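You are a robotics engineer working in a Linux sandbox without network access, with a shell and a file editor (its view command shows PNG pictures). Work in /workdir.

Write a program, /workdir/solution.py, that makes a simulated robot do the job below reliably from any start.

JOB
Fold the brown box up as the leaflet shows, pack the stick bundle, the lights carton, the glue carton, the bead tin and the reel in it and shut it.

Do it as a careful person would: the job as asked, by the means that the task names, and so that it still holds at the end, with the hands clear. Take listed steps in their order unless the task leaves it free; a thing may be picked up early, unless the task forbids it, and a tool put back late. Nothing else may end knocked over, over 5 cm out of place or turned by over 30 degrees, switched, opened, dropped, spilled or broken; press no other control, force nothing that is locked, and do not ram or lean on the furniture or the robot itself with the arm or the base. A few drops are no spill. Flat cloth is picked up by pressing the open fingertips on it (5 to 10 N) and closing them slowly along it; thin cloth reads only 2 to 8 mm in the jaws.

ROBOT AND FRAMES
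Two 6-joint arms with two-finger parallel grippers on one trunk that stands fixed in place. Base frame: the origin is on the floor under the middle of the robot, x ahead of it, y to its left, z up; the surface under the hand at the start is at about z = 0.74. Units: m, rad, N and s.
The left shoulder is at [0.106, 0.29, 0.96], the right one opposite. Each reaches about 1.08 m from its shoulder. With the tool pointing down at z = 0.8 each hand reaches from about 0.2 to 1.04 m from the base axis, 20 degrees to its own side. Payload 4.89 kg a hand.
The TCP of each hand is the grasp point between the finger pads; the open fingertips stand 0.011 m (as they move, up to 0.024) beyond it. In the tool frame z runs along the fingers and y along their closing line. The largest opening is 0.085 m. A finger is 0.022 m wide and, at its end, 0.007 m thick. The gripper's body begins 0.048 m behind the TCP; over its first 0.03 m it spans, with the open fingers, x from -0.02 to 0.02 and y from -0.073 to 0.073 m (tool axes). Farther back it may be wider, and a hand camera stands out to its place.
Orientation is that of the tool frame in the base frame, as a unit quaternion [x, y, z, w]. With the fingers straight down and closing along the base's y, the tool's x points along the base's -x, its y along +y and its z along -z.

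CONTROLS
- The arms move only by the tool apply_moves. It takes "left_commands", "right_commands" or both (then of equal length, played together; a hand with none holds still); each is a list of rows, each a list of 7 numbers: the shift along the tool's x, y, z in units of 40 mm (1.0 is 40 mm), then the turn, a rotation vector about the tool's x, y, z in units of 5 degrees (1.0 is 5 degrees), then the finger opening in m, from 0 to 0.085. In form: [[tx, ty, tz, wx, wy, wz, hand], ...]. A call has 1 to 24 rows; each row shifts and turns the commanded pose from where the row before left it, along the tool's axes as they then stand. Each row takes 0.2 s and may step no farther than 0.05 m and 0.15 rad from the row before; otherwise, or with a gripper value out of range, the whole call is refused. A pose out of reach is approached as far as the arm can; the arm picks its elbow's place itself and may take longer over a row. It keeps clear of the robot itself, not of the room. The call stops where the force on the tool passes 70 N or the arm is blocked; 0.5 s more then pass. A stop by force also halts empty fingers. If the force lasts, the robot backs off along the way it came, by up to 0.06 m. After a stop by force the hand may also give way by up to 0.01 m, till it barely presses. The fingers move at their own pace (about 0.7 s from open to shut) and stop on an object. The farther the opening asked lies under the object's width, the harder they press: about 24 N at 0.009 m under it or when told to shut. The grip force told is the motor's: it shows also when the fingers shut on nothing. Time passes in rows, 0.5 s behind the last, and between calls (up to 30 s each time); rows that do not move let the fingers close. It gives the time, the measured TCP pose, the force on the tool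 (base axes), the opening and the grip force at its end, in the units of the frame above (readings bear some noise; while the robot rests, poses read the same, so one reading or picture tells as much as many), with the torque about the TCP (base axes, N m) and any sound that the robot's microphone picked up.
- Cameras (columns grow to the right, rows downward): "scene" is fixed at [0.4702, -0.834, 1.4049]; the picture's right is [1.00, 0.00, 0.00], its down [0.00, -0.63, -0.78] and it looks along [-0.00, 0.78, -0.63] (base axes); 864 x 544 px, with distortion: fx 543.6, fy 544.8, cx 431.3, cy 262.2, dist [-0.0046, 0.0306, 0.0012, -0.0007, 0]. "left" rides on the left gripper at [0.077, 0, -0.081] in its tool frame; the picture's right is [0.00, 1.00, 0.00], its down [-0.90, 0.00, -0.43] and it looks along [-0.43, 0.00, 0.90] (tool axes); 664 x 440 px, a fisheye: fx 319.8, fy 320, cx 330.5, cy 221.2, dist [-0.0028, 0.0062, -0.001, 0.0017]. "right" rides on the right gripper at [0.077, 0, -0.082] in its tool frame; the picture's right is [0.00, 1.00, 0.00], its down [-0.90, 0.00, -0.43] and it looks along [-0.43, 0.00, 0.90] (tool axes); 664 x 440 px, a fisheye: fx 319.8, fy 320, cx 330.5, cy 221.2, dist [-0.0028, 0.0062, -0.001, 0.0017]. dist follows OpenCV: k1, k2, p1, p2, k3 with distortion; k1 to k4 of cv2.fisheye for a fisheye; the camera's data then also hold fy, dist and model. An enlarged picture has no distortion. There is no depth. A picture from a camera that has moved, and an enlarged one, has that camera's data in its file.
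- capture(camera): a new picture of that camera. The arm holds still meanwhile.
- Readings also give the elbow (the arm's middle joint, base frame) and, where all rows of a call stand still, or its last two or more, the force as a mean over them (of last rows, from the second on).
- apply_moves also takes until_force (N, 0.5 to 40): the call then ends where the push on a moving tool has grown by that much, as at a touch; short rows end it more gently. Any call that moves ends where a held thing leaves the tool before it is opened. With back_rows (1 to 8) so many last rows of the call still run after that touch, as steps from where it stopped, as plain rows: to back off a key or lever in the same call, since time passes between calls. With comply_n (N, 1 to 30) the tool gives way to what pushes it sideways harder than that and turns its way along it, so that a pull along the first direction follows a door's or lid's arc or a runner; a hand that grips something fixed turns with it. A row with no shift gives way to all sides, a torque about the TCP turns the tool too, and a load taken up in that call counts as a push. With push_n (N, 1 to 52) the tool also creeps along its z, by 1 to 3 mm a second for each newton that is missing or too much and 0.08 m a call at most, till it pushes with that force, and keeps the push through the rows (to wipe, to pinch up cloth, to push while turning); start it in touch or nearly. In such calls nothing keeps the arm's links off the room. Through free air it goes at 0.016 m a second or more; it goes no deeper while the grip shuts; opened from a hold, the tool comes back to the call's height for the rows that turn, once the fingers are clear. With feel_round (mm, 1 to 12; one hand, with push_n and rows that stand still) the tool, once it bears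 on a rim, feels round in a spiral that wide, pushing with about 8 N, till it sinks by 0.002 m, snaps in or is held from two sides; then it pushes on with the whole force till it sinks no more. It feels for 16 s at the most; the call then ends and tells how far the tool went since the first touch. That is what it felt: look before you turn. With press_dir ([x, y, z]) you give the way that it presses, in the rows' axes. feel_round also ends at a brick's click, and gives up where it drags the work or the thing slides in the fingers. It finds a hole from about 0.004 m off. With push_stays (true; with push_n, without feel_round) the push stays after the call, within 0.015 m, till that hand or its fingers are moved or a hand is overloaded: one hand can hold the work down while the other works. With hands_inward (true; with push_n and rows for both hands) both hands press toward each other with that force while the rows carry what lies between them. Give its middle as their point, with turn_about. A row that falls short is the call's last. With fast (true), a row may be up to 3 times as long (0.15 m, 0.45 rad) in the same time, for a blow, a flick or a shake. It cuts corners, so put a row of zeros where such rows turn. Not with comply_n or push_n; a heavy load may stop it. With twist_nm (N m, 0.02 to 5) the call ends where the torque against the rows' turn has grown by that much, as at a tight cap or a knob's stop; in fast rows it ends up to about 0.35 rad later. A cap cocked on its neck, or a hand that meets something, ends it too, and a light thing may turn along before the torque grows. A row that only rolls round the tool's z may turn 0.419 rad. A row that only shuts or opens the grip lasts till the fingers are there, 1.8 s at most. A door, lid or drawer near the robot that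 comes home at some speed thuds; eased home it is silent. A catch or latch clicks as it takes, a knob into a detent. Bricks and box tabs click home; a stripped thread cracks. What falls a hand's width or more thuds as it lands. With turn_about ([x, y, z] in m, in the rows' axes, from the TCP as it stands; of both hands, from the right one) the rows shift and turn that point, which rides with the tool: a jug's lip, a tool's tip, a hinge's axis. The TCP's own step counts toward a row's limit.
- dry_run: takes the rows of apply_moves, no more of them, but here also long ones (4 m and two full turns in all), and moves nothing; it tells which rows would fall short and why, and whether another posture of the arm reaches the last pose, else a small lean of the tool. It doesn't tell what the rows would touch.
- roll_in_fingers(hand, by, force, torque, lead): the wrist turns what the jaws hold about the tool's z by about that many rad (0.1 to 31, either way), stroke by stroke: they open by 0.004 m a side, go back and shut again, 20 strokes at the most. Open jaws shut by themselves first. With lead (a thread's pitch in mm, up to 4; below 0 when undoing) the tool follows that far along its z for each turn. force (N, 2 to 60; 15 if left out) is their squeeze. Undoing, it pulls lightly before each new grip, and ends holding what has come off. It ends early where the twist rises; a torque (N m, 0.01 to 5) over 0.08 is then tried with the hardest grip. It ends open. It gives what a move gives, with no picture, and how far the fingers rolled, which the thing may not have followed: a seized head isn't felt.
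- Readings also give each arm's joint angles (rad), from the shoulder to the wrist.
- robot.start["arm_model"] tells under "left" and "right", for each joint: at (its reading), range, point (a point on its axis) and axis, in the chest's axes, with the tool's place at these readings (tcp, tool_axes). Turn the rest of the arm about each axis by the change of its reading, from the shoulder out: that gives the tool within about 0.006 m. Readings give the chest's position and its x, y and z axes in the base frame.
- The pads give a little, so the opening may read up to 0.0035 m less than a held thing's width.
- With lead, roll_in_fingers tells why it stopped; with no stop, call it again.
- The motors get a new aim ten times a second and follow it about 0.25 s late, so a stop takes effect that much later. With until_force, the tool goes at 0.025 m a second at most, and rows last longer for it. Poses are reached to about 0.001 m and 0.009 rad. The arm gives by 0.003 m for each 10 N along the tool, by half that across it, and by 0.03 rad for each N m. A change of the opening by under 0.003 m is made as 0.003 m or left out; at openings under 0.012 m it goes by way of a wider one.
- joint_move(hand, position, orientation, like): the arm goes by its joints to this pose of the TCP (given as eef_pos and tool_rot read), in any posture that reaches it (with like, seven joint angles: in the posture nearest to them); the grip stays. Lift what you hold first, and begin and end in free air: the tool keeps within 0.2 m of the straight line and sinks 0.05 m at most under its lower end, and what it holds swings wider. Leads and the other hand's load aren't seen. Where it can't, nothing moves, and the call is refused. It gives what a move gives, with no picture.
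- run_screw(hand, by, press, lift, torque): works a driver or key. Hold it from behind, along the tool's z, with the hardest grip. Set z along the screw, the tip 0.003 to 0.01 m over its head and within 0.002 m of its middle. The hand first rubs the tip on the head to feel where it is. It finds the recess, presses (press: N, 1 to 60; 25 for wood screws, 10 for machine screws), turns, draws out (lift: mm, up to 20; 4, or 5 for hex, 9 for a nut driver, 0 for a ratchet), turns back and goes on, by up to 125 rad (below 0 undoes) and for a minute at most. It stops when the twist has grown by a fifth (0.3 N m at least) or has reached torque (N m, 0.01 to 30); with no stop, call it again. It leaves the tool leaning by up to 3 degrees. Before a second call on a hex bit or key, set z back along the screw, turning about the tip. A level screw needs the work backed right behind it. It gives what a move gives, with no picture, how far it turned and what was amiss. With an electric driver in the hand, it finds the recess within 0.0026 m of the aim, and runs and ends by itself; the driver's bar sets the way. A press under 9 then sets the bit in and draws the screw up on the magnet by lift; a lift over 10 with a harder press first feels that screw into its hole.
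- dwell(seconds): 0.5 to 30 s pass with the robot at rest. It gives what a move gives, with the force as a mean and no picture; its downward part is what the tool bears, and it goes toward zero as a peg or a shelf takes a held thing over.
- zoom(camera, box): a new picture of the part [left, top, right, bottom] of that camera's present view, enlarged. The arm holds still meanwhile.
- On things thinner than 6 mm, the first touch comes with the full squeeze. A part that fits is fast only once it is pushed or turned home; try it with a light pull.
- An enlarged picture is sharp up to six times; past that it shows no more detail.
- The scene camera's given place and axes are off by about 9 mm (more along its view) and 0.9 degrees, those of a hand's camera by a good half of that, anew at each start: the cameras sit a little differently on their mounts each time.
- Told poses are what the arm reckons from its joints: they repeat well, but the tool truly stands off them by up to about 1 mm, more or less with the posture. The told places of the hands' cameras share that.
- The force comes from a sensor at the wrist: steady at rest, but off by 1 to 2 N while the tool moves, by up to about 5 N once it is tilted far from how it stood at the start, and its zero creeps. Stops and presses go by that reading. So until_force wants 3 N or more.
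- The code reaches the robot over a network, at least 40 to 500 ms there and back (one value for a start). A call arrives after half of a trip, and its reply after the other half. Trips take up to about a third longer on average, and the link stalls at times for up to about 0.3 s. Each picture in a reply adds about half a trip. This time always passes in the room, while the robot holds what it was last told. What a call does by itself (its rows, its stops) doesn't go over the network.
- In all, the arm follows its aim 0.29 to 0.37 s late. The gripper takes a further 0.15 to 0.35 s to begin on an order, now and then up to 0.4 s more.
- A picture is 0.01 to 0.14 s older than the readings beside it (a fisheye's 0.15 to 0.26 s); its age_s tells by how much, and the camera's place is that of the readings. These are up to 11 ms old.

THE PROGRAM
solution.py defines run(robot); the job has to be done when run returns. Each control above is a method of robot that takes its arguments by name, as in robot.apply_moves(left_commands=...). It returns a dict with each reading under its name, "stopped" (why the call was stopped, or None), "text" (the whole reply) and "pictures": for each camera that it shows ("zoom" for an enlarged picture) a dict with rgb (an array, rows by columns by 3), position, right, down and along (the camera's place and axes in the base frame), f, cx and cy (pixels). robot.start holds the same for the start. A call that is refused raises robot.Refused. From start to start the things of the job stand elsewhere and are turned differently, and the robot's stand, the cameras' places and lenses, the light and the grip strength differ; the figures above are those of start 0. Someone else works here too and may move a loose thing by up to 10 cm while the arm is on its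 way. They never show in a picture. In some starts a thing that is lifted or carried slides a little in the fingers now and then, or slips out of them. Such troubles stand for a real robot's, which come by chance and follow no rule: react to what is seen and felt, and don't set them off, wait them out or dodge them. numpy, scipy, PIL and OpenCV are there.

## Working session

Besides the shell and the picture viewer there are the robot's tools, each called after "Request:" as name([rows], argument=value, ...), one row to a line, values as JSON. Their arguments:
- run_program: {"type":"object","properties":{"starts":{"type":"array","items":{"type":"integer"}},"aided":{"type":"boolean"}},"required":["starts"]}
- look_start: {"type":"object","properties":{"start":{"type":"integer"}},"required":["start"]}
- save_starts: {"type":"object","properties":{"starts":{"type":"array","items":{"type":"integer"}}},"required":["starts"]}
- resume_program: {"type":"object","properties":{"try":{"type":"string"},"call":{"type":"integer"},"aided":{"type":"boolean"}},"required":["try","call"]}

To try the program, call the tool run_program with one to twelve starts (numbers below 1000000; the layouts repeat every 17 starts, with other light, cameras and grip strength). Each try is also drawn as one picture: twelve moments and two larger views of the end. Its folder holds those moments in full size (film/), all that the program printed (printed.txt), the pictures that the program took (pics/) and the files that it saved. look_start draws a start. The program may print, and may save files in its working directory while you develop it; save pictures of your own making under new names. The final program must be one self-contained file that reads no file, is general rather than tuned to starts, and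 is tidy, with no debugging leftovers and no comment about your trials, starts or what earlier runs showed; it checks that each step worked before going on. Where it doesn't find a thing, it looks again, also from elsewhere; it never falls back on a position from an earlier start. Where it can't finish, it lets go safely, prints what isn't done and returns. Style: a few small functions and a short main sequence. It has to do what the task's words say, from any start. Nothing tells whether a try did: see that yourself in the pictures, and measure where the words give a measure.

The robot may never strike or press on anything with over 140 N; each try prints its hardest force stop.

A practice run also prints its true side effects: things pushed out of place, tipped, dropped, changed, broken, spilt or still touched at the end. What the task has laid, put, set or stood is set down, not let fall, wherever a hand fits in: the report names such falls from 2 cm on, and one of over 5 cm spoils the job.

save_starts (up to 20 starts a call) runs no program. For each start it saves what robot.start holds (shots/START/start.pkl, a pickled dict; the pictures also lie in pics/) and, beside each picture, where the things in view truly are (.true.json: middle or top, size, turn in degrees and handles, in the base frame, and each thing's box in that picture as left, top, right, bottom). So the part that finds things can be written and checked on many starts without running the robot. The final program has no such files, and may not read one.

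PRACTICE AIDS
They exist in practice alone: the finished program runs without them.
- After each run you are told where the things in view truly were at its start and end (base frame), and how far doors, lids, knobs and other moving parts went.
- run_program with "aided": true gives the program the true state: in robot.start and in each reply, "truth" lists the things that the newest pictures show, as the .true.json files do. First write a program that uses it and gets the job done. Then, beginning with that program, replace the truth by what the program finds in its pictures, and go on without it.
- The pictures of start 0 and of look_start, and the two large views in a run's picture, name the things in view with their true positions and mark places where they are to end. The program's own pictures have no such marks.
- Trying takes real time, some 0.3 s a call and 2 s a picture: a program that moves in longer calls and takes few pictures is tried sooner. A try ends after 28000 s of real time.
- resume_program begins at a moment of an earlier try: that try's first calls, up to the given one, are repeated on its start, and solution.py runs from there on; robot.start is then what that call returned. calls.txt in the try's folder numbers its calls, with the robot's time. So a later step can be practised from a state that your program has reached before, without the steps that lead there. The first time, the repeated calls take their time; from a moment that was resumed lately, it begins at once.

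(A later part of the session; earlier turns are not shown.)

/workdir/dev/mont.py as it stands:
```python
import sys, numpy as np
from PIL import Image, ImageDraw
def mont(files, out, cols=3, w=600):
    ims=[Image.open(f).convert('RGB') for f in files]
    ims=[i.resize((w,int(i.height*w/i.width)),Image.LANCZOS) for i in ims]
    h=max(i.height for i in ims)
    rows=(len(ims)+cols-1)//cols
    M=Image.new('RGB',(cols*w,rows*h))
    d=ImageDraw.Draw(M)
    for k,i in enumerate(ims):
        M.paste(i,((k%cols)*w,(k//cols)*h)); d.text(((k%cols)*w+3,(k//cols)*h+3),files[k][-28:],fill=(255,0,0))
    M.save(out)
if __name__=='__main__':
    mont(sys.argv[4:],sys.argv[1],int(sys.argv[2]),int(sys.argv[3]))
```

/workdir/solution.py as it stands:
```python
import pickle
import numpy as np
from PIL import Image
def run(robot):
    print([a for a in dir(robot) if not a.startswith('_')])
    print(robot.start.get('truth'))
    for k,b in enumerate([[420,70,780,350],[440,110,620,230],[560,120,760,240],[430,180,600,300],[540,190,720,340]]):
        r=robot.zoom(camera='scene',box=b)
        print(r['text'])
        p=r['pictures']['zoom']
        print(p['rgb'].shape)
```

View /workdir/runs/002_start15/pics/001_zoom.png

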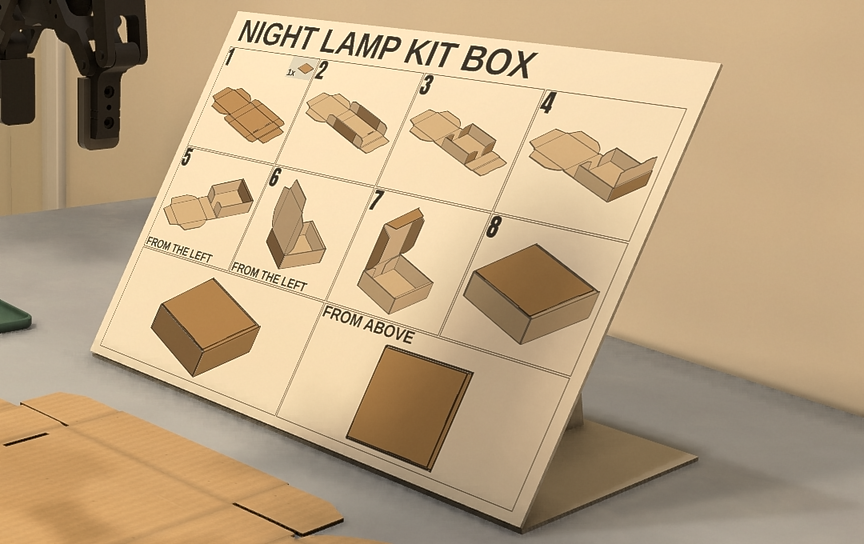

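View /workdir/runs/002_start15/pics/002_zoom.png

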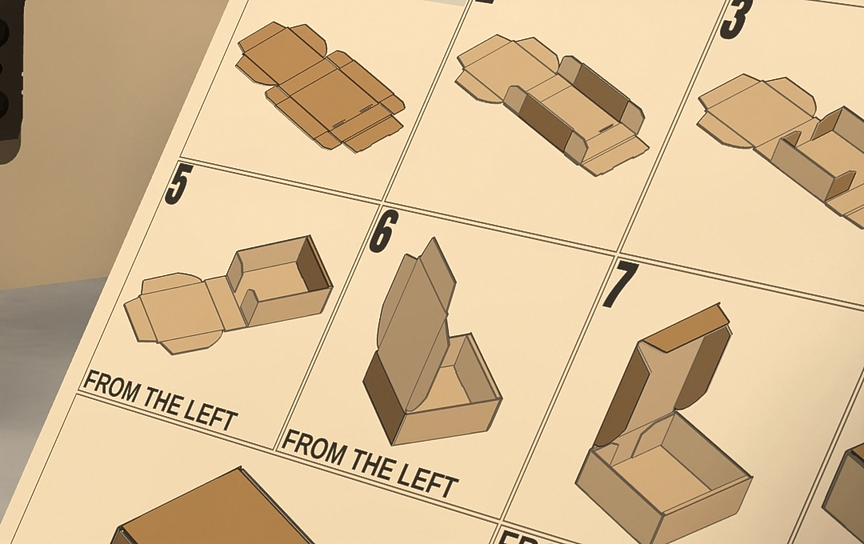

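View /workdir/runs/002_start15/pics/003_zoom.png

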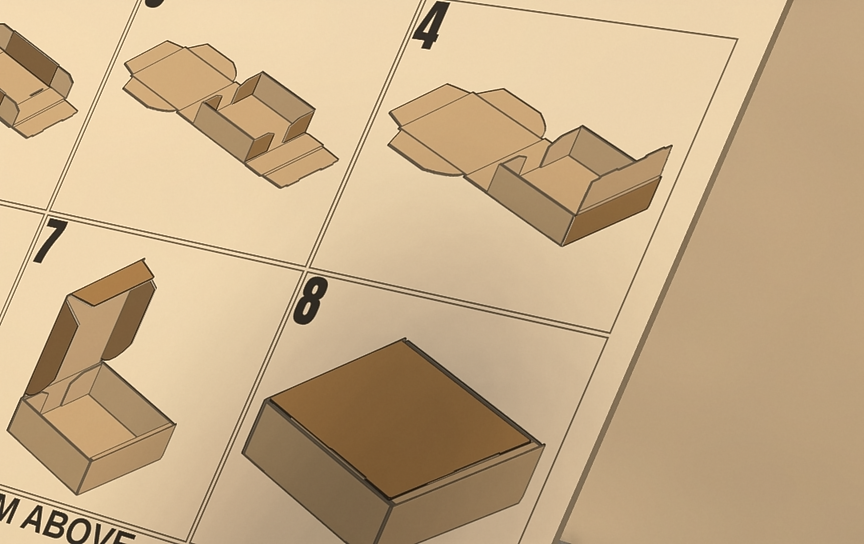

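View /workdir/runs/002_start15/pics/004_zoom.png

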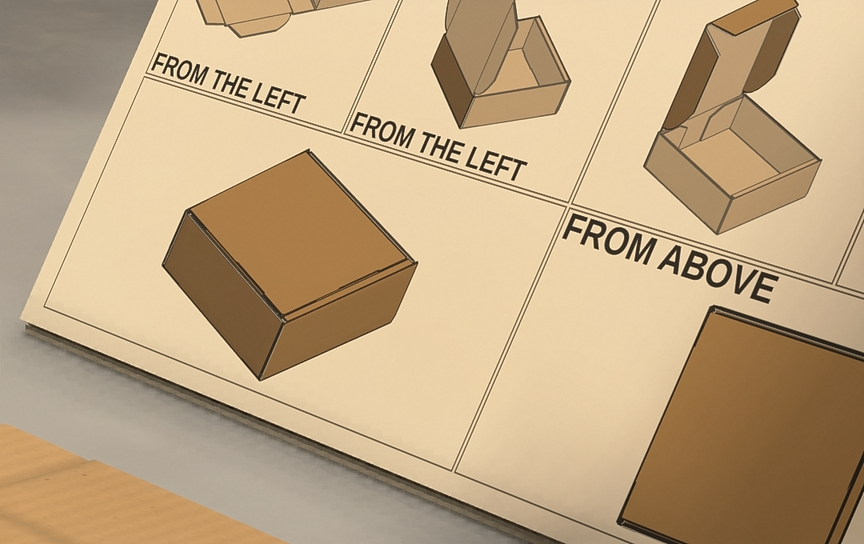

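View /workdir/runs/002_start15/pics/005_zoom.png

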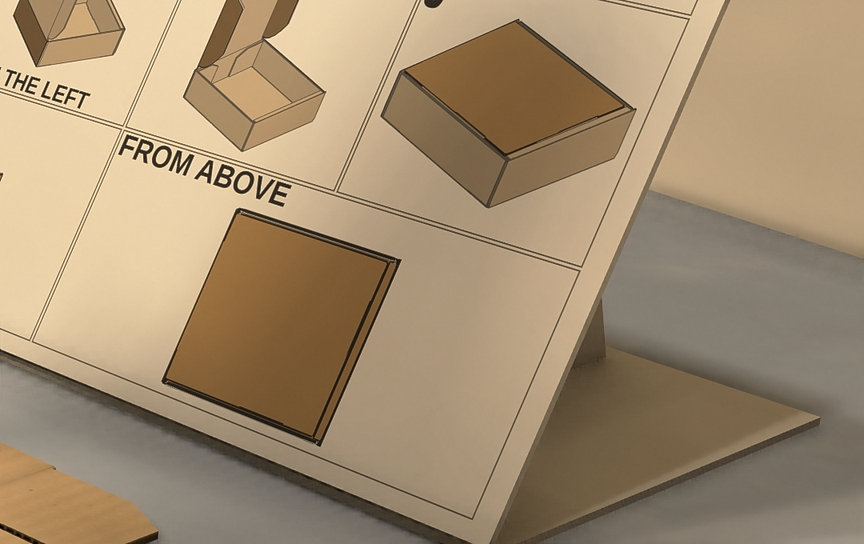

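```bash
cd /workdir; python3 - <<'E'
import json,pickle,numpy as np
acc={}
for i in range(17):
    T={}
    for c in ['scene','left','right']:
        for t in json.load(open(f'shots/{i}/pics/000_{c}.true.json'))['things']: T[t['name']]=t
    s=pickle.load(open(f'shots/{i}/start.pkl','rb'))
    b=T['brown box']; 
    tr=[v for k,v in T.items() if 'tray' in k]
    tr=tr[0] if tr else {}
    L=T.get('brown box leaflet',{})
    print(i,'box',b['centre'],b['size'],b['yaw'],'tray',tr.get('centre'),tr.get('yaw'),'leaf',L.get('centre'),L.get('yaw'),'cam',np.round(s['pictures']['scene']['position'],2), T['stick bundle']['size'] if 'stick bundle' in T else None)
    a=np.radians(b['yaw']-180); R=np.array([[np.cos(a),-np.sin(a),0],[np.sin(a),np.cos(a),0],[0,0,1]])
    for k,v in T.items():
        if 'pivot' in v:
            d=acc.setdefault(k,[])
            f=lambda p:R.T@(np.array(p)-b['centre'])
            d.append(np.r_[f(v['centre']),f(v['pivot']),R.T@v['axis'], f(v['handles'][0]) if 'handles' in v else [0,0,0], v['shut_open']])
np.set_printoptions(suppress=True,precision=4,linewidth=200)
for k,d in acc.items():
    print(k,len(d),np.mean(d,0))
E
```

```text
0 box [0.443, -0.121, 0.741] [0.163, 0.173, 0.003] 157.0 tray [0.574, 0.285, 0.745] -102.0 leaf [0.786, -0.112, 0.873] -75.0 cam [ 0.47 -0.83  1.4 ] [0.113, 0.033, 0.02]
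1 box [0.407, -0.21, 0.741] [0.163, 0.173, 0.003] 165.0 tray None None leaf [0.726, -0.197, 0.873] -94.0 cam [0.09 0.66 1.38] [0.113, 0.033, 0.02]
2 box [0.466, -0.19, 0.741] [0.163, 0.173, 0.003] 164.0 tray [0.524, 0.177, 0.745] 69.0 leaf [0.776, -0.243, 0.873] -98.0 cam [ 0.07 -0.8   1.34] [0.113, 0.033, 0.02]
3 box [0.384, -0.048, 0.741] [0.163, 0.173, 0.003] -150.0 tray [0.432, 0.273, 0.745] 65.0 leaf [0.752, -0.021, 0.873] -94.0 cam [ 0.14 -0.71  1.43] [0.113, 0.033, 0.02]
4 box [0.435, -0.137, 0.741] [0.163, 0.173, 0.003] -149.0 tray [0.551, 0.287, 0.745] 16.0 leaf [0.797, -0.135, 0.873] -71.0 cam [ 0.48 -0.7   1.59] [0.113, 0.033, 0.02]
5 box [0.419, -0.325, 0.741] [0.163, 0.173, 0.003] -172.0 tray [0.458, 0.126, 0.745] -147.0 leaf [0.782, -0.178, 0.873] -103.0 cam [-0.01 -0.92  1.45] [0.113, 0.033, 0.02]
6 box [0.327, -0.29, 0.741] [0.163, 0.173, 0.003] 175.0 tray [0.43, 0.088, 0.745] -160.0 leaf [0.707, -0.156, 0.873] -94.0 cam [-0.19 -1.16  1.59] [0.113, 0.033, 0.02]
7 box [0.427, -0.198, 0.741] [0.163, 0.173, 0.003] 177.0 tray [0.486, 0.281, 0.745] -166.0 leaf [0.681, -0.151, 0.873] -79.0 cam [ 0.15 -0.87  1.38] [0.113, 0.033, 0.02]
8 box [0.409, -0.099, 0.741] [0.163, 0.173, 0.003] 174.0 tray None None leaf [0.75, -0.083, 0.873] -78.0 cam [ 0.24 -0.75  1.48] [0.113, 0.033, 0.02]
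9 box [0.539, -0.273, 0.741] [0.163, 0.173, 0.003] 158.0 tray [0.532, 0.202, 0.745] -150.0 leaf None None cam [0.07 0.34 1.65] [0.113, 0.033, 0.02]
10 box [0.464, -0.13, 0.741] [0.163, 0.173, 0.003] 179.0 tray None None leaf [0.779, -0.181, 0.873] -104.0 cam [ 0.   -0.69  1.36] [0.113, 0.033, 0.02]
11 box [0.834, -0.206, 0.741] [0.163, 0.173, 0.003] -151.0 tray [0.551, 0.139, 0.745] 39.0 leaf None None cam [ 0.71 -0.94  1.35] [0.113, 0.033, 0.02]
12 box [0.393, -0.272, 0.741] [0.163, 0.173, 0.003] -159.0 tray [0.421, 0.127, 0.745] -24.0 leaf [0.756, -0.169, 0.873] -93.0 cam [-0.07 -1.2   1.55] [0.113, 0.033, 0.02]
13 box [0.442, -0.114, 0.741] [0.163, 0.173, 0.003] 154.0 tray [0.434, 0.261, 0.745] -2.0 leaf [0.73, -0.014, 0.873] -84.0 cam [-0.03 -0.6   1.45] [0.113, 0.033, 0.02]
14 box [0.475, -0.282, 0.741] [0.163, 0.173, 0.003] -179.0 tray [0.494, 0.158, 0.745] 40.0 leaf None None cam [-0.02 -0.76  1.43] [0.113, 0.033, 0.02]
15 box [0.568, -0.274, 0.741] [0.163, 0.173, 0.003] -173.0 tray None None leaf None None cam [ 0.16 -1.01  1.12] [0.113, 0.033, 0.02]
16 box [0.402, -0.059, 0.741] [0.163, 0.173, 0.003] 160.0 tray [0.587, 0.268, 0.745] -7.0 leaf [0.707, -0.134, 0.873] -81.0 cam [ 0.16 -0.63  1.5 ] [0.113, 0.033, 0.02]
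brown box left front ear 16 [ 0.1069  0.1125  0.      0.1076  0.0832  0.      1.0009 -0.0001  0.      0.0966  0.1352  0.     90.      0.    ]
brown box front wall 16 [-0.0001  0.1122  0.     -0.0001  0.0867  0.      1.0008 -0.0004  0.      0.      0.      0.     90.      0.    ]
brown box wall top 13 [-0.0002  0.1412  0.     -0.0003  0.1376  0.      1.0005  0.0004  0.      0.      0.      0.     90.      0.    ]
brown box inner wall 11 [-0.0003  0.1697  0.     -0.0002  0.1444  0.      1.0007  0.0002  0.     -0.0004  0.1866  0.     90.      0.    ]
brown box left side 16 [ 0.107  -0.      0.      0.0812 -0.0001  0.     -0.0001 -1.0009  0.      0.      0.      0.     90.      0.    ]
brown box right front ear 7 [-0.1073  0.1122  0.     -0.1082  0.083   0.      1.0001  0.002   0.     -0.103   0.135   0.     90.      0.    ]
brown box right side 6 [-0.1076 -0.0006  0.     -0.0817 -0.0003  0.     -0.0029  1.0002  0.      0.      0.      0.     90.      0.    ]
brown box left back ear 13 [ 0.1068 -0.112   0.      0.1076 -0.0834  0.     -1.0011  0.0008  0.      0.0966 -0.1339  0.     90.      0.    ]
brown box back wall 14 [-0.0002 -0.1123  0.     -0.0002 -0.0867  0.     -1.0008 -0.      0.      0.      0.      0.     90.      0.    ]
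brown box left lid wing 4 [ 0.0955 -0.2233  0.      0.0757 -0.22    0.     -0.0043 -1.0015  0.      0.1105 -0.2353  0.     90.      0.    ]
brown box lid 3 [-0.0017 -0.2192  0.     -0.0008 -0.1378  0.     -1.0021  0.0037  0.      0.      0.      0.     90.      0.    ]
brown box right back ear 1 [-0.1074 -0.1117  0.     -0.108  -0.0835  0.     -0.9985 -0.0084  0.     -0.1032 -0.1344  0.     90.      0.    ]
```

```bash
cd /workdir
cat > dev/lib0.py <<'E'
import numpy as np, pickle, cv2
from scipy.spatial.transform import Rotation as Rot
np.set_printoptions(suppress=True,precision=4,linewidth=200)
HANDS=('left','right')
def pose(p,R):
    T=np.eye(4); T[:3,:3]=R; T[:3,3]=p; return T
def rot(axis,deg):
    axis=np.eye(3)['xyz'.index(axis)] if isinstance(axis,str) else np.array(axis,float)/np.linalg.norm(axis)
    return Rot.from_rotvec(axis*np.radians(deg)).as_matrix()
DOWN=np.diag([-1.,1,-1])
class Arms:
    def __init__(s,robot):
        s.r=robot; s.last=robot.start; s.cmd={}; s.w={}
        for h in HANDS: s.cmd[h]=s.meas(h); s.w[h]=min(0.085,s.last[h+'_width'])
    def meas(s,h): return pose(s.last[h+'_eef_pos'],Rot.from_quat(s.last[h+'_tool_rot']).as_matrix())
    def rows(s,A,B,n,w0,w1):
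        out=[]; rv=Rot.from_matrix(A[:3,:3].T@B[:3,:3]).as_rotvec(); R=A[:3,:3]
        for k in range(n):
            out.append([*(R.T@(B[:3,3]-A[:3,3])/n/0.04),*(np.degrees(rv)/n/5),w1]); R=R@Rot.from_rotvec(rv/n).as_matrix()
        return out
    def go(s,step=0.045,turn=0.14,**k):
        opt={a:k.pop(a) for a in list(k) if a not in HANDS}
        P={h:(v if isinstance(v,list) else [v]) for h,v in k.items()}
        rows={h:[] for h in P}
        for i in range(max(len(v) for v in P.values())):
            n=1; tg={}
            for h,v in P.items():
                t=v[min(i,len(v)-1)]; t=t if isinstance(t,tuple) else (t,s.w[h]); tg[h]=t
                A=s.cmd[h]
                n=max(n,int(np.ceil(np.linalg.norm(t[0][:3,3]-A[:3,3])/step)),int(np.ceil(Rot.from_matrix(A[:3,:3].T@t[0][:3,:3]).magnitude()/turn)))
            for h,t in tg.items():
                rows[h]+=s.rows(s.cmd[h],t[0],n,s.w[h],t[1]); s.cmd[h]=t[0]; s.w[h]=t[1]
        N=len(next(iter(rows.values())))
        for a in range(0,N,24):
            s.last=s.r.apply_moves(**{h+'_commands':[[float(x) for x in r] for r in v[a:a+24]] for h,v in rows.items()},**opt)
            if s.last['stopped']:
                print('STOP',s.last['stopped'])
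                for h in P: s.cmd[h]=s.meas(h)
                break
        return s.last
def truth(r): return {t['name']:t for t in r.get('truth') or []}
def boxframe(r):
    b=truth(r)['brown box']; return pose([*b['centre'][:2],0.74],rot('z',b['yaw']-180))
E
cat > dev/e1.py <<'E'
def run(robot):
    A=Arms(robot); B=boxframe(robot.start)
    for k,(x,y,z) in enumerate([(-0.03,0.08,0.20),(-0.03,-0.08,0.2),(-0.03,-0.24,0.2)]):
        r=A.go(right=B@pose([x,y,z],DOWN@rot('y',25)))
        print(r['text']); print(list(r['pictures']), A.cmd['right'][:3,3])
        r=robot.zoom(camera='right',box=[150,60,514,340]); print(r['text'])
        pickle.dump(r,open(f'z{k}.pkl','wb'))
    r=robot.capture(camera='scene'); print(r['text'], list(r))
E
cat dev/lib0.py dev/e1.py > solution.py
```

```text
(no output)
```

Request:
run_program(starts=[10], aided=true)

```text
start 10: the program ran to its end; ended at 5 s after 7 calls; force stops 0; side effects: none; picture: runs/003_start10/film.png
truly, at the start (base frame, m): brown box middle [0.464, -0.13, 0.741], turned 179.0 degrees; stick bundle middle [0.568, 0.344, 0.754], turned -45.0 degrees; brown box inside top [0.464, -0.132, 0.743], turned 179.0 degrees; lights carton middle [0.517, 0.293, 0.754], turned -45.0 degrees; glue carton middle [0.471, 0.246, 0.753], turned -45.0 degrees; bead tin middle [0.394, 0.228, 0.753], turned -45.0 degrees; reel middle [0.454, 0.169, 0.754], turned -45.0 degrees; brown box left side middle [0.571, -0.131, 0.741], turned to -0.0 degrees (shut 90.0, open 0.0); brown box left back ear middle [0.57, -0.243, 0.741], turned to 0.0 degrees (shut 90.0, open 0.0); brown box left front ear middle [0.572, -0.019, 0.741], turned to -0.0 degrees (shut 90.0, open 0.0); brown box back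 wall middle [0.463, -0.242, 0.741], turned to -0.0 degrees (shut 90.0, open 0.0); brown box leaflet middle [0.779, -0.181, 0.873], turned -104.0 degrees; brown box front wall middle [0.465, -0.018, 0.741], turned to -0.0 degrees (shut 90.0, open 0.0); brown box wall top middle [0.465, 0.011, 0.741], turned to -0.0 degrees (shut 90.0, open 0.0); brown box right side middle [0.356, -0.129, 0.741], turned to -0.0 degrees (shut 90.0, open 0.0); brown box inner wall middle [0.465, 0.04, 0.741], turned to -0.0 degrees (shut 90.0, open 0.0)
truly, at the end (base frame, m): brown box middle [0.464, -0.13, 0.741], turned 179.0 degrees; stick bundle middle [0.568, 0.344, 0.754], turned -45.0 degrees; brown box inside top [0.464, -0.132, 0.743], turned 179.0 degrees; lights carton middle [0.517, 0.293, 0.754], turned -45.0 degrees; glue carton middle [0.471, 0.246, 0.753], turned -45.0 degrees; bead tin middle [0.394, 0.228, 0.753], turned -45.0 degrees; reel middle [0.454, 0.169, 0.754], turned -45.0 degrees; brown box lid middle [0.461, -0.349, 0.741], turned to 0.0 degrees (shut 90.0, open 0.0); brown box right lid wing middle [0.365, -0.352, 0.741], turned to 0.0 degrees (shut 90.0, open 0.0); brown box lid flap middle [0.46, -0.452, 0.741], turned to 0.0 degrees (shut 90.0, open 0.0); brown box left lid wing middle [0.558, -0.354, 0.741], turned to 0.0 degrees (shut 90.0, open 0.0); brown box back wall middle [0.463, -0.242, 0.741], turned to -0.0 degrees (shut 90.0, open 0.0); brown box right back ear middle [0.356, -0.241, 0.741], turned to 0.0 degrees (shut 90.0, open 0.0); brown box left back ear middle [0.57, -0.243, 0.741], turned to 0.0 degrees (shut 90.0, open 0.0); brown box right side middle [0.356, -0.129, 0.741], turned to -0.0 degrees (shut 90.0, open 0.0); brown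 box left side middle [0.571, -0.131, 0.741], turned to -0.0 degrees (shut 90.0, open 0.0)
truly, parts that move: brown box left side turns from 90 (shut) to 0 (open) degrees: -0 at the start, -0 to -0 on the way, -0 at the end; brown box left back ear turns from 90 (shut) to 0 (open) degrees: 0 at the start, 0 to 0 on the way, 0 at the end; brown box left front ear turns from 90 (shut) to 0 (open) degrees: -0 at the start, -0 to -0 on the way, -0 at the end; brown box back wall turns from 90 (shut) to 0 (open) degrees: -0 at the start, -0 to -0 on the way, -0 at the end; brown box front wall turns from 90 (shut) to 0 (open) degrees: -0 at the start, -0 to -0 on the way, -0 at the end; brown box wall top turns from 90 (shut) to 0 (open) degrees: -0 at the start, -0 to -0 on the way, -0 at the end; brown box right side turns from 90 (shut) to 0 (open) degrees: -0 at the start, -0 to -0 on the way, -0 at the end; brown box inner wall turns from 90 (shut) to 0 (open) degrees: -0 at the start, -0 to -0 on the way, -0 at the end
e: [0.7, -0.2, -0.1]
left_torque: [0.02, 0.09, -0.01]
left_width: 0.0853
left_grasp_force: 0.2
left_joint angles: [-0.246, 0.119, 0.0, 1.707, 1.824, 1.571, -0.246]
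left_elbow: [0.1099, 0.4248, 1.382]
right_eef_pos: [0.4353, -0.0491, 0.9398]
right_tool_rot: [0.01, 0.977, -0.001, -0.215]
right_force: [0.5, -0.7, -0.4]
right_torque: [0.11, 0.05, -0.03]
right_width: 0.0853
right_grasp_force: 0.0
right_joint angles: [0.436, 0.335, 0.0, 1.665, 1.604, 1.389, 0.422]
right_elbow: [0.184, -0.354, 1.361]
right joints allow a turn about the tool's z of: [2.618, -3.316]
chest position: [0.0003, 0.0002, 0.96]
chest axes: [[1.0, 0.0, -0.0001], [0.0, 1.0, -0.0001], [0.0001, 0.0001, 1.0]]
[] [ 0.4354 -0.0495  0.94  ]
1.46 times; it has an f, cx and cy of its own
time_s: 3.4
left_eef_pos: [0.6062, 0.4193, 1.0419]
left_tool_rot: [0.0, 1.0, 0.0, 0.0]
left_force: [0.4, -0.5, -0.8]
left_torque: [0.07, 0.05, 0.0]
left_width: 0.0853
left_grasp_force: 0.0
left_joint angles: [-0.246, 0.119, 0.0, 1.707, 1.824, 1.571, -0.248]
left_elbow: [0.1099, 0.4248, 1.382]
right_eef_pos: [0.4324, -0.2095, 0.9401]
right_tool_rot: [0.008, 0.976, 0.002, -0.216]
right_force: [0.6, -0.1, 0.0]
right_torque: [0.03, 0.04, -0.01]
right_width: 0.0853
right_grasp_force: 0.0
right_joint angles: [0.154, 0.143, 0.0, 1.902, 1.618, 1.499, 0.152]
right_elbow: [0.1191, -0.4042, 1.3811]
right joints allow a turn about the tool's z of: [2.793, -3.142]
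chest position: [0.0002, -0.0, 0.96]
chest axes: [[1.0, -0.0001, 0.0], [0.0001, 1.0, 0.0], [0.0, 0.0, 1.0]]
[] [ 0.4326 -0.2095  0.94  ]
1.46 times; it has an f, cx and cy of its own
time_s: 5.1
left_eef_pos: [0.6062, 0.4193, 1.0419]
left_tool_rot: [0.0, 1.0, 0.0, 0.0]
left_force: [0.5, -0.5, 0.3]
left_torque: [0.07, 0.06, 0.0]
left_width: 0.0853
left_grasp_force: 0.1
left_joint angles: [-0.248, 0.119, 0.0, 1.707, 1.824, 1.571, -0.248]
left_elbow: [0.1099, 0.4248, 1.382]
right_eef_pos: [0.4295, -0.3698, 0.9398]
right_tool_rot: [0.008, 0.976, 0.004, -0.216]
right_force: [-0.1, -0.3, -0.5]
right_torque: [0.04, 0.01, -0.01]
right_width: 0.0853
right_grasp_force: 0.0
right_joint angles: [-0.187, 0.04, 0.0, 2.018, 1.628, 1.637, -0.155]
right_elbow: [0.078, -0.416, 1.3852]
right joints allow a turn about the tool's z of: [3.142, -2.793]
chest position: [0.0002, 0.0001, 0.96]
chest axes: [[1.0, -0.0001, 0.0], [0.0001, 1.0, 0.0], [0.0, 0.0, 1.0]]
[] [ 0.4298 -0.3694  0.94  ]
1.46 times; it has an f, cx and cy of its own
taken ['stopped', 'text', 'taken', 'truth', 'pictures']
```

```bash
cd /workdir; ls runs/003_start10 runs/003_start10/pics; cat runs/003_start10/pics/00[1-9]*.json;  python3 dev/mont.py dev/m.png 2 864 runs/003_start10/pics/00[1-9]*.png
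```

```text
runs/003_start10:
calls.txt
film
film.png
pics
printed.txt
solution.py
z0.pkl
z1.pkl
z2.pkl

runs/003_start10/pics:
000_left.json
000_left.png
000_right.json
000_right.png
000_scene.json
000_scene.png
002_zoom.json
002_zoom.png
004_zoom.json
004_zoom.png
007_zoom.json
007_zoom.png
008_scene.json
008_scene.png
{"position": [0.3998, -0.0483, 1.0474], "right": [0.0196, 0.9998, -0.006], "down": [0.9997, -0.0196, 0.0099], "along": [0.0097, -0.0062, -0.9999], "f": 466.8, "cx": 328.3, "cy": 375.8, "age_s": 0.211}{"position": [0.3971, -0.21, 1.048], "right": [0.0136, 0.9999, 0.0015], "down": [0.9998, -0.0136, 0.01], "along": [0.01, 0.0015, -0.9999], "f": 466.8, "cx": 328.3, "cy": 375.8, "age_s": 0.217}{"position": [0.3941, -0.3705, 1.0477], "right": [0.015, 0.9999, 0.0029], "down": [0.9998, -0.015, 0.0101], "along": [0.0101, 0.0028, -0.9999], "f": 466.8, "cx": 328.3, "cy": 375.8, "age_s": 0.223}{"position": [0.0031, -0.6939, 1.3565], "right": [0.7635, -0.6459, 0.0], "down": [-0.3626, -0.4286, -0.8276], "along": [0.5345, 0.6318, -0.5614], "f": 603.0, "cx": 431.3, "cy": 262.2, "fy": 604.3, "dist": [-0.0046, 0.0306, 0.0012, -0.0007, 0], "model": "radial", "age_s": 0.073}
```

View /workdir/dev/m.png

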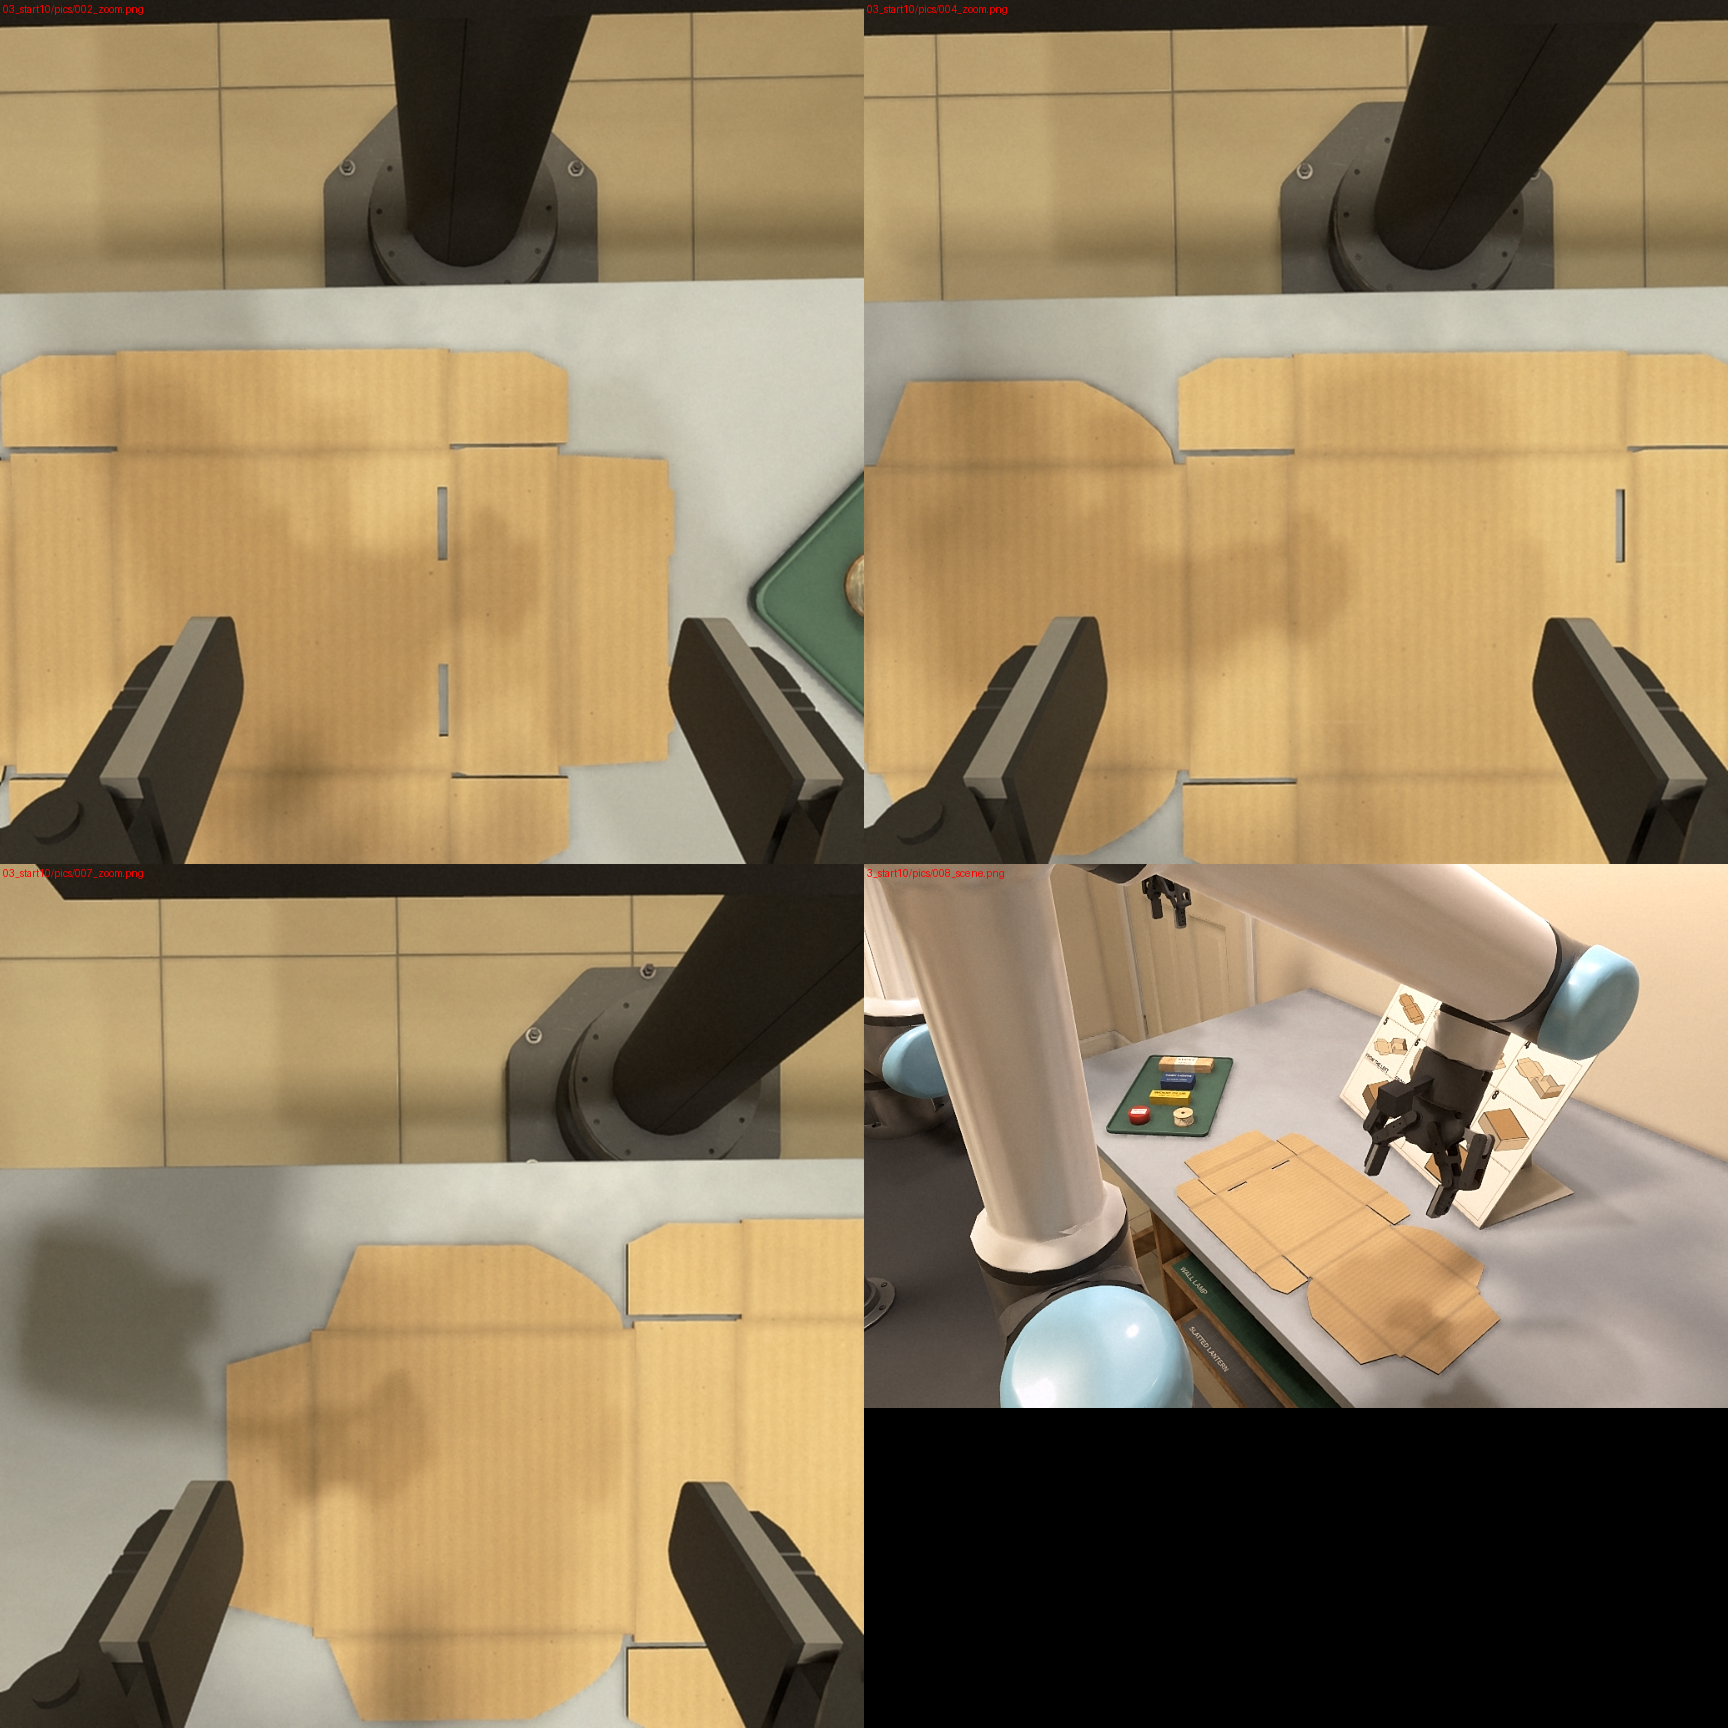

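View /workdir/runs/003_start10/film.png

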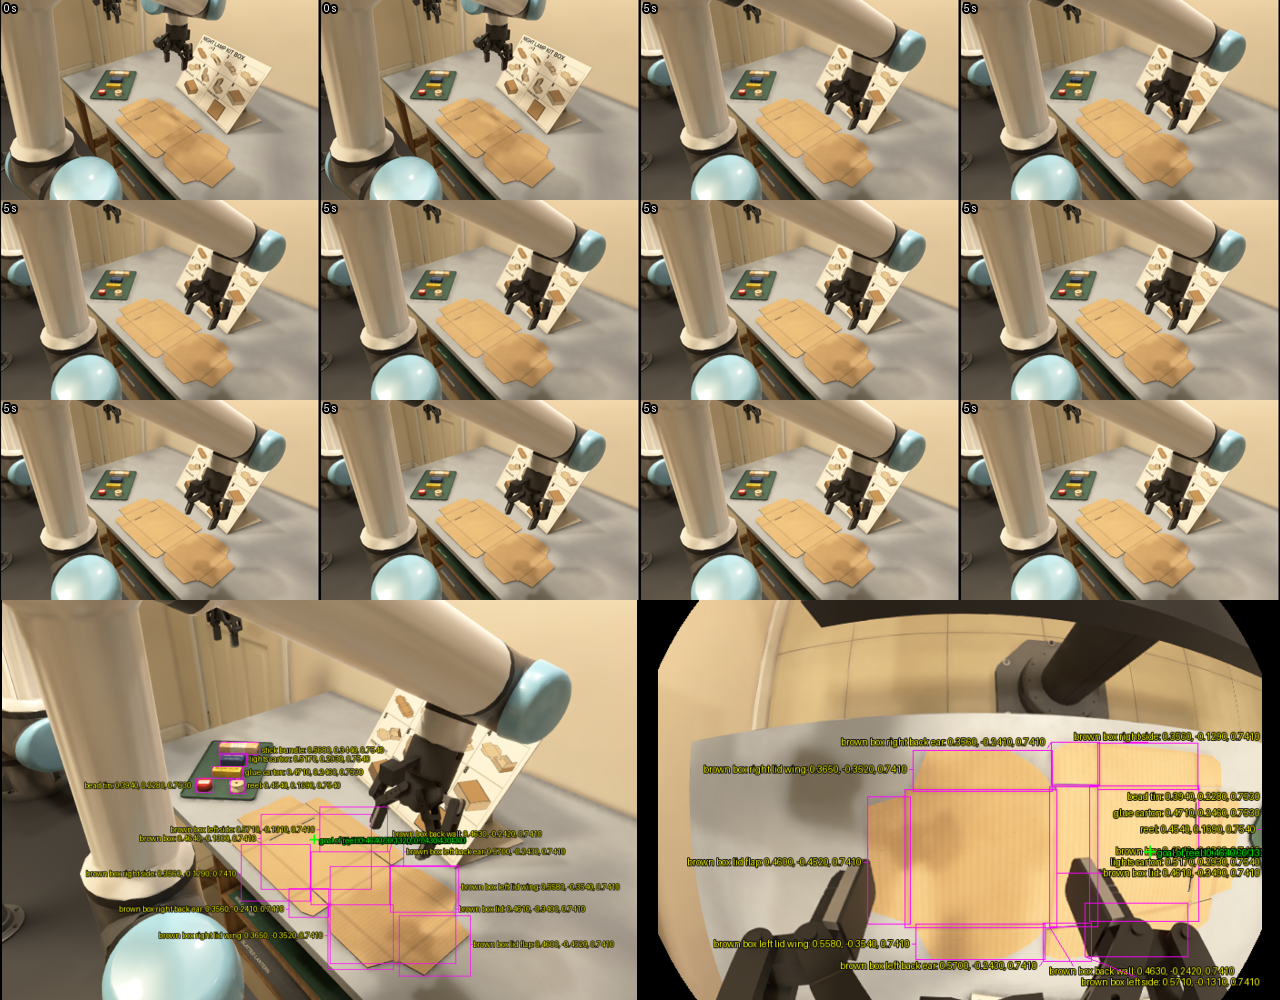

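```bash
cd /workdir; cat > dev/cam.py <<'E'
import numpy as np, cv2, json
from PIL import Image
def load(path):
    p=json.load(open(path[:-4]+'.json')); p['rgb']=np.array(Image.open(path).convert('RGB')); return p
def project(p,P):
    d=np.asarray(P,float)-p['position']
    x,y,z=d@np.array(p['right']),d@np.array(p['down']),d@np.array(p['along'])
    m=p.get('model')
    if m=='fisheye':
        r=np.hypot(x,y)+1e-12; t=np.arctan2(r,z); k=p['dist']
        s=t*(1+k[0]*t**2+k[1]*t**4+k[2]*t**6+k[3]*t**8)/r; u,v=x*s,y*s
    else:
        u,v=x/z,y/z
        if m=='radial':
            k1,k2,p1,p2,k3=p['dist']; r2=u*u+v*v; g=1+k1*r2+k2*r2**2+k3*r2**3
            u,v=u*g+2*p1*u*v+p2*(r2+2*u*u),v*g+p1*(r2+2*v*v)+2*p2*u*v
    return np.stack([p['cx']+p['f']*u,p['cy']+p.get('fy',p['f'])*v],-1)
def ortho(p,B,xs,ys,z):
    X,Y=np.meshgrid(xs,ys,indexing='ij')
    P=np.stack([X,Y,np.full_like(X,z)],-1)@B[:3,:3].T+B[:3,3]
    uv=project(p,P).astype(np.float32)
    return cv2.remap(p['rgb'],uv[...,0],uv[...,1],cv2.INTER_CUBIC)
E
python3 - <<'E'
import sys; sys.path.insert(0,'dev')
from cam import *; from lib0 import *
B=pose([0.464,-0.13,0.74],rot('z',-1))
outs=[]
for f,y0,y1 in (('007',-0.36,-0.12),('004',-0.12,-0.02),('002',-0.02,0.21)):
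    p=load(f'runs/003_start10/pics/{f}_zoom.png')
    outs.append(ortho(p,B,np.arange(-0.145,0.02,1/3000),np.arange(y0,y1-1e-6,1/3000),0.003))
im=np.hstack(outs).copy()
for y in np.arange(-0.36,0.21,0.01):
    c=int(round((y+0.36)*3000)); im[::4,c]=(0,0,255)
    if round(y*100)%2==0: cv2.putText(im,'%d'%round(y*1000),(c-10,12),0,0.4,(0,0,0))
for x in np.arange(-0.14,0.02,0.01):
    c=int(round((x+0.145)*3000)); im[c,::4]=(0,0,255); cv2.putText(im,'%d'%round(x*1000),(0,c),0,0.4,(0,0,0))
Image.fromarray(im).save('dev/m.png')
E
```

```text
(no output)
```

View /workdir/dev/m.png

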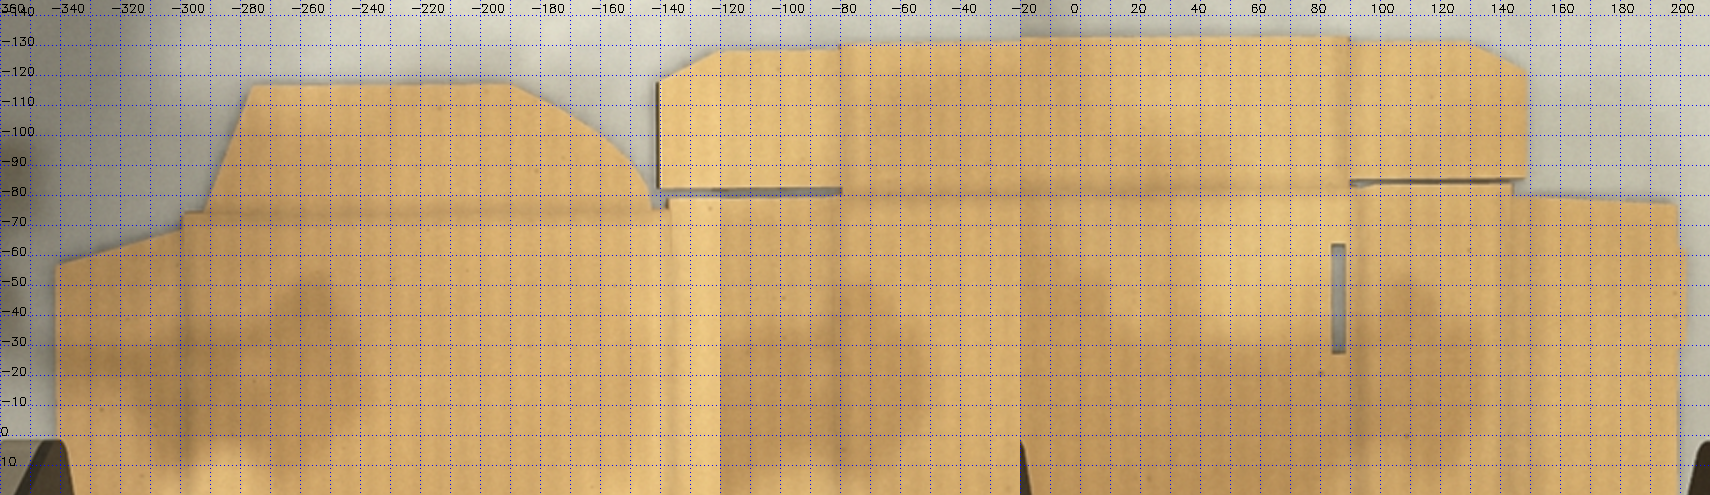

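```bash
cd /workdir; pip list 2>/dev/null | head -30; which gcc g++ cc; cat > dev/e1.py <<'E'
def show(A,h,tag):
    r=A.last; print(tag,'t',r['time_s'],'pos',r[h+'_eef_pos'],'cmd',A.cmd[h][:3,3],'F',r[h+'_force'],'w',r[h+'_width'],r['stopped'])
def run(robot):
    A=Arms(robot); B=boxframe(robot.start); h='right'
    A.go(right=[pose([0.45,-0.56,1.0],DOWN),pose([0.45,-0.56,0.80],DOWN)])
    for w in (0.085,0.06,0.04,0.02,0.0):
        A.go(right=(pose([0.45,-0.56,0.775],DOWN),w))
        A.go(right=(pose([0.45,-0.56,0.775],DOWN),w)); show(A,h,'above')
        r=A.go(right=pose([0.45,-0.56,0.74],DOWN),until_force=4,step=0.002); show(A,h,'touch')
        if w==0: print(r['text'])
        A.last=robot.dwell(seconds=0.5); show(A,h,'dwell')
        for k in range(2):
            A.go(right=pose(A.cmd[h][:3,3]-[0,0,0.002],DOWN)); show(A,h,'deeper')
        A.go(right=A.cmd[h]); show(A,h,'same')
        A.go(right=pose(A.cmd[h][:3,3]+[0,0,0.02],DOWN)); show(A,h,'up')
E
cat dev/lib0.py dev/e1.py > solution.py
```

```text
which: no gcc in (/usr/local/sbin:/usr/local/bin:/usr/sbin:/usr/bin:/sbin:/bin)
which: no g++ in (/usr/local/sbin:/usr/local/bin:/usr/sbin:/usr/bin:/sbin:/bin)
which: no cc in (/usr/local/sbin:/usr/local/bin:/usr/sbin:/usr/bin:/sbin:/bin)
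```

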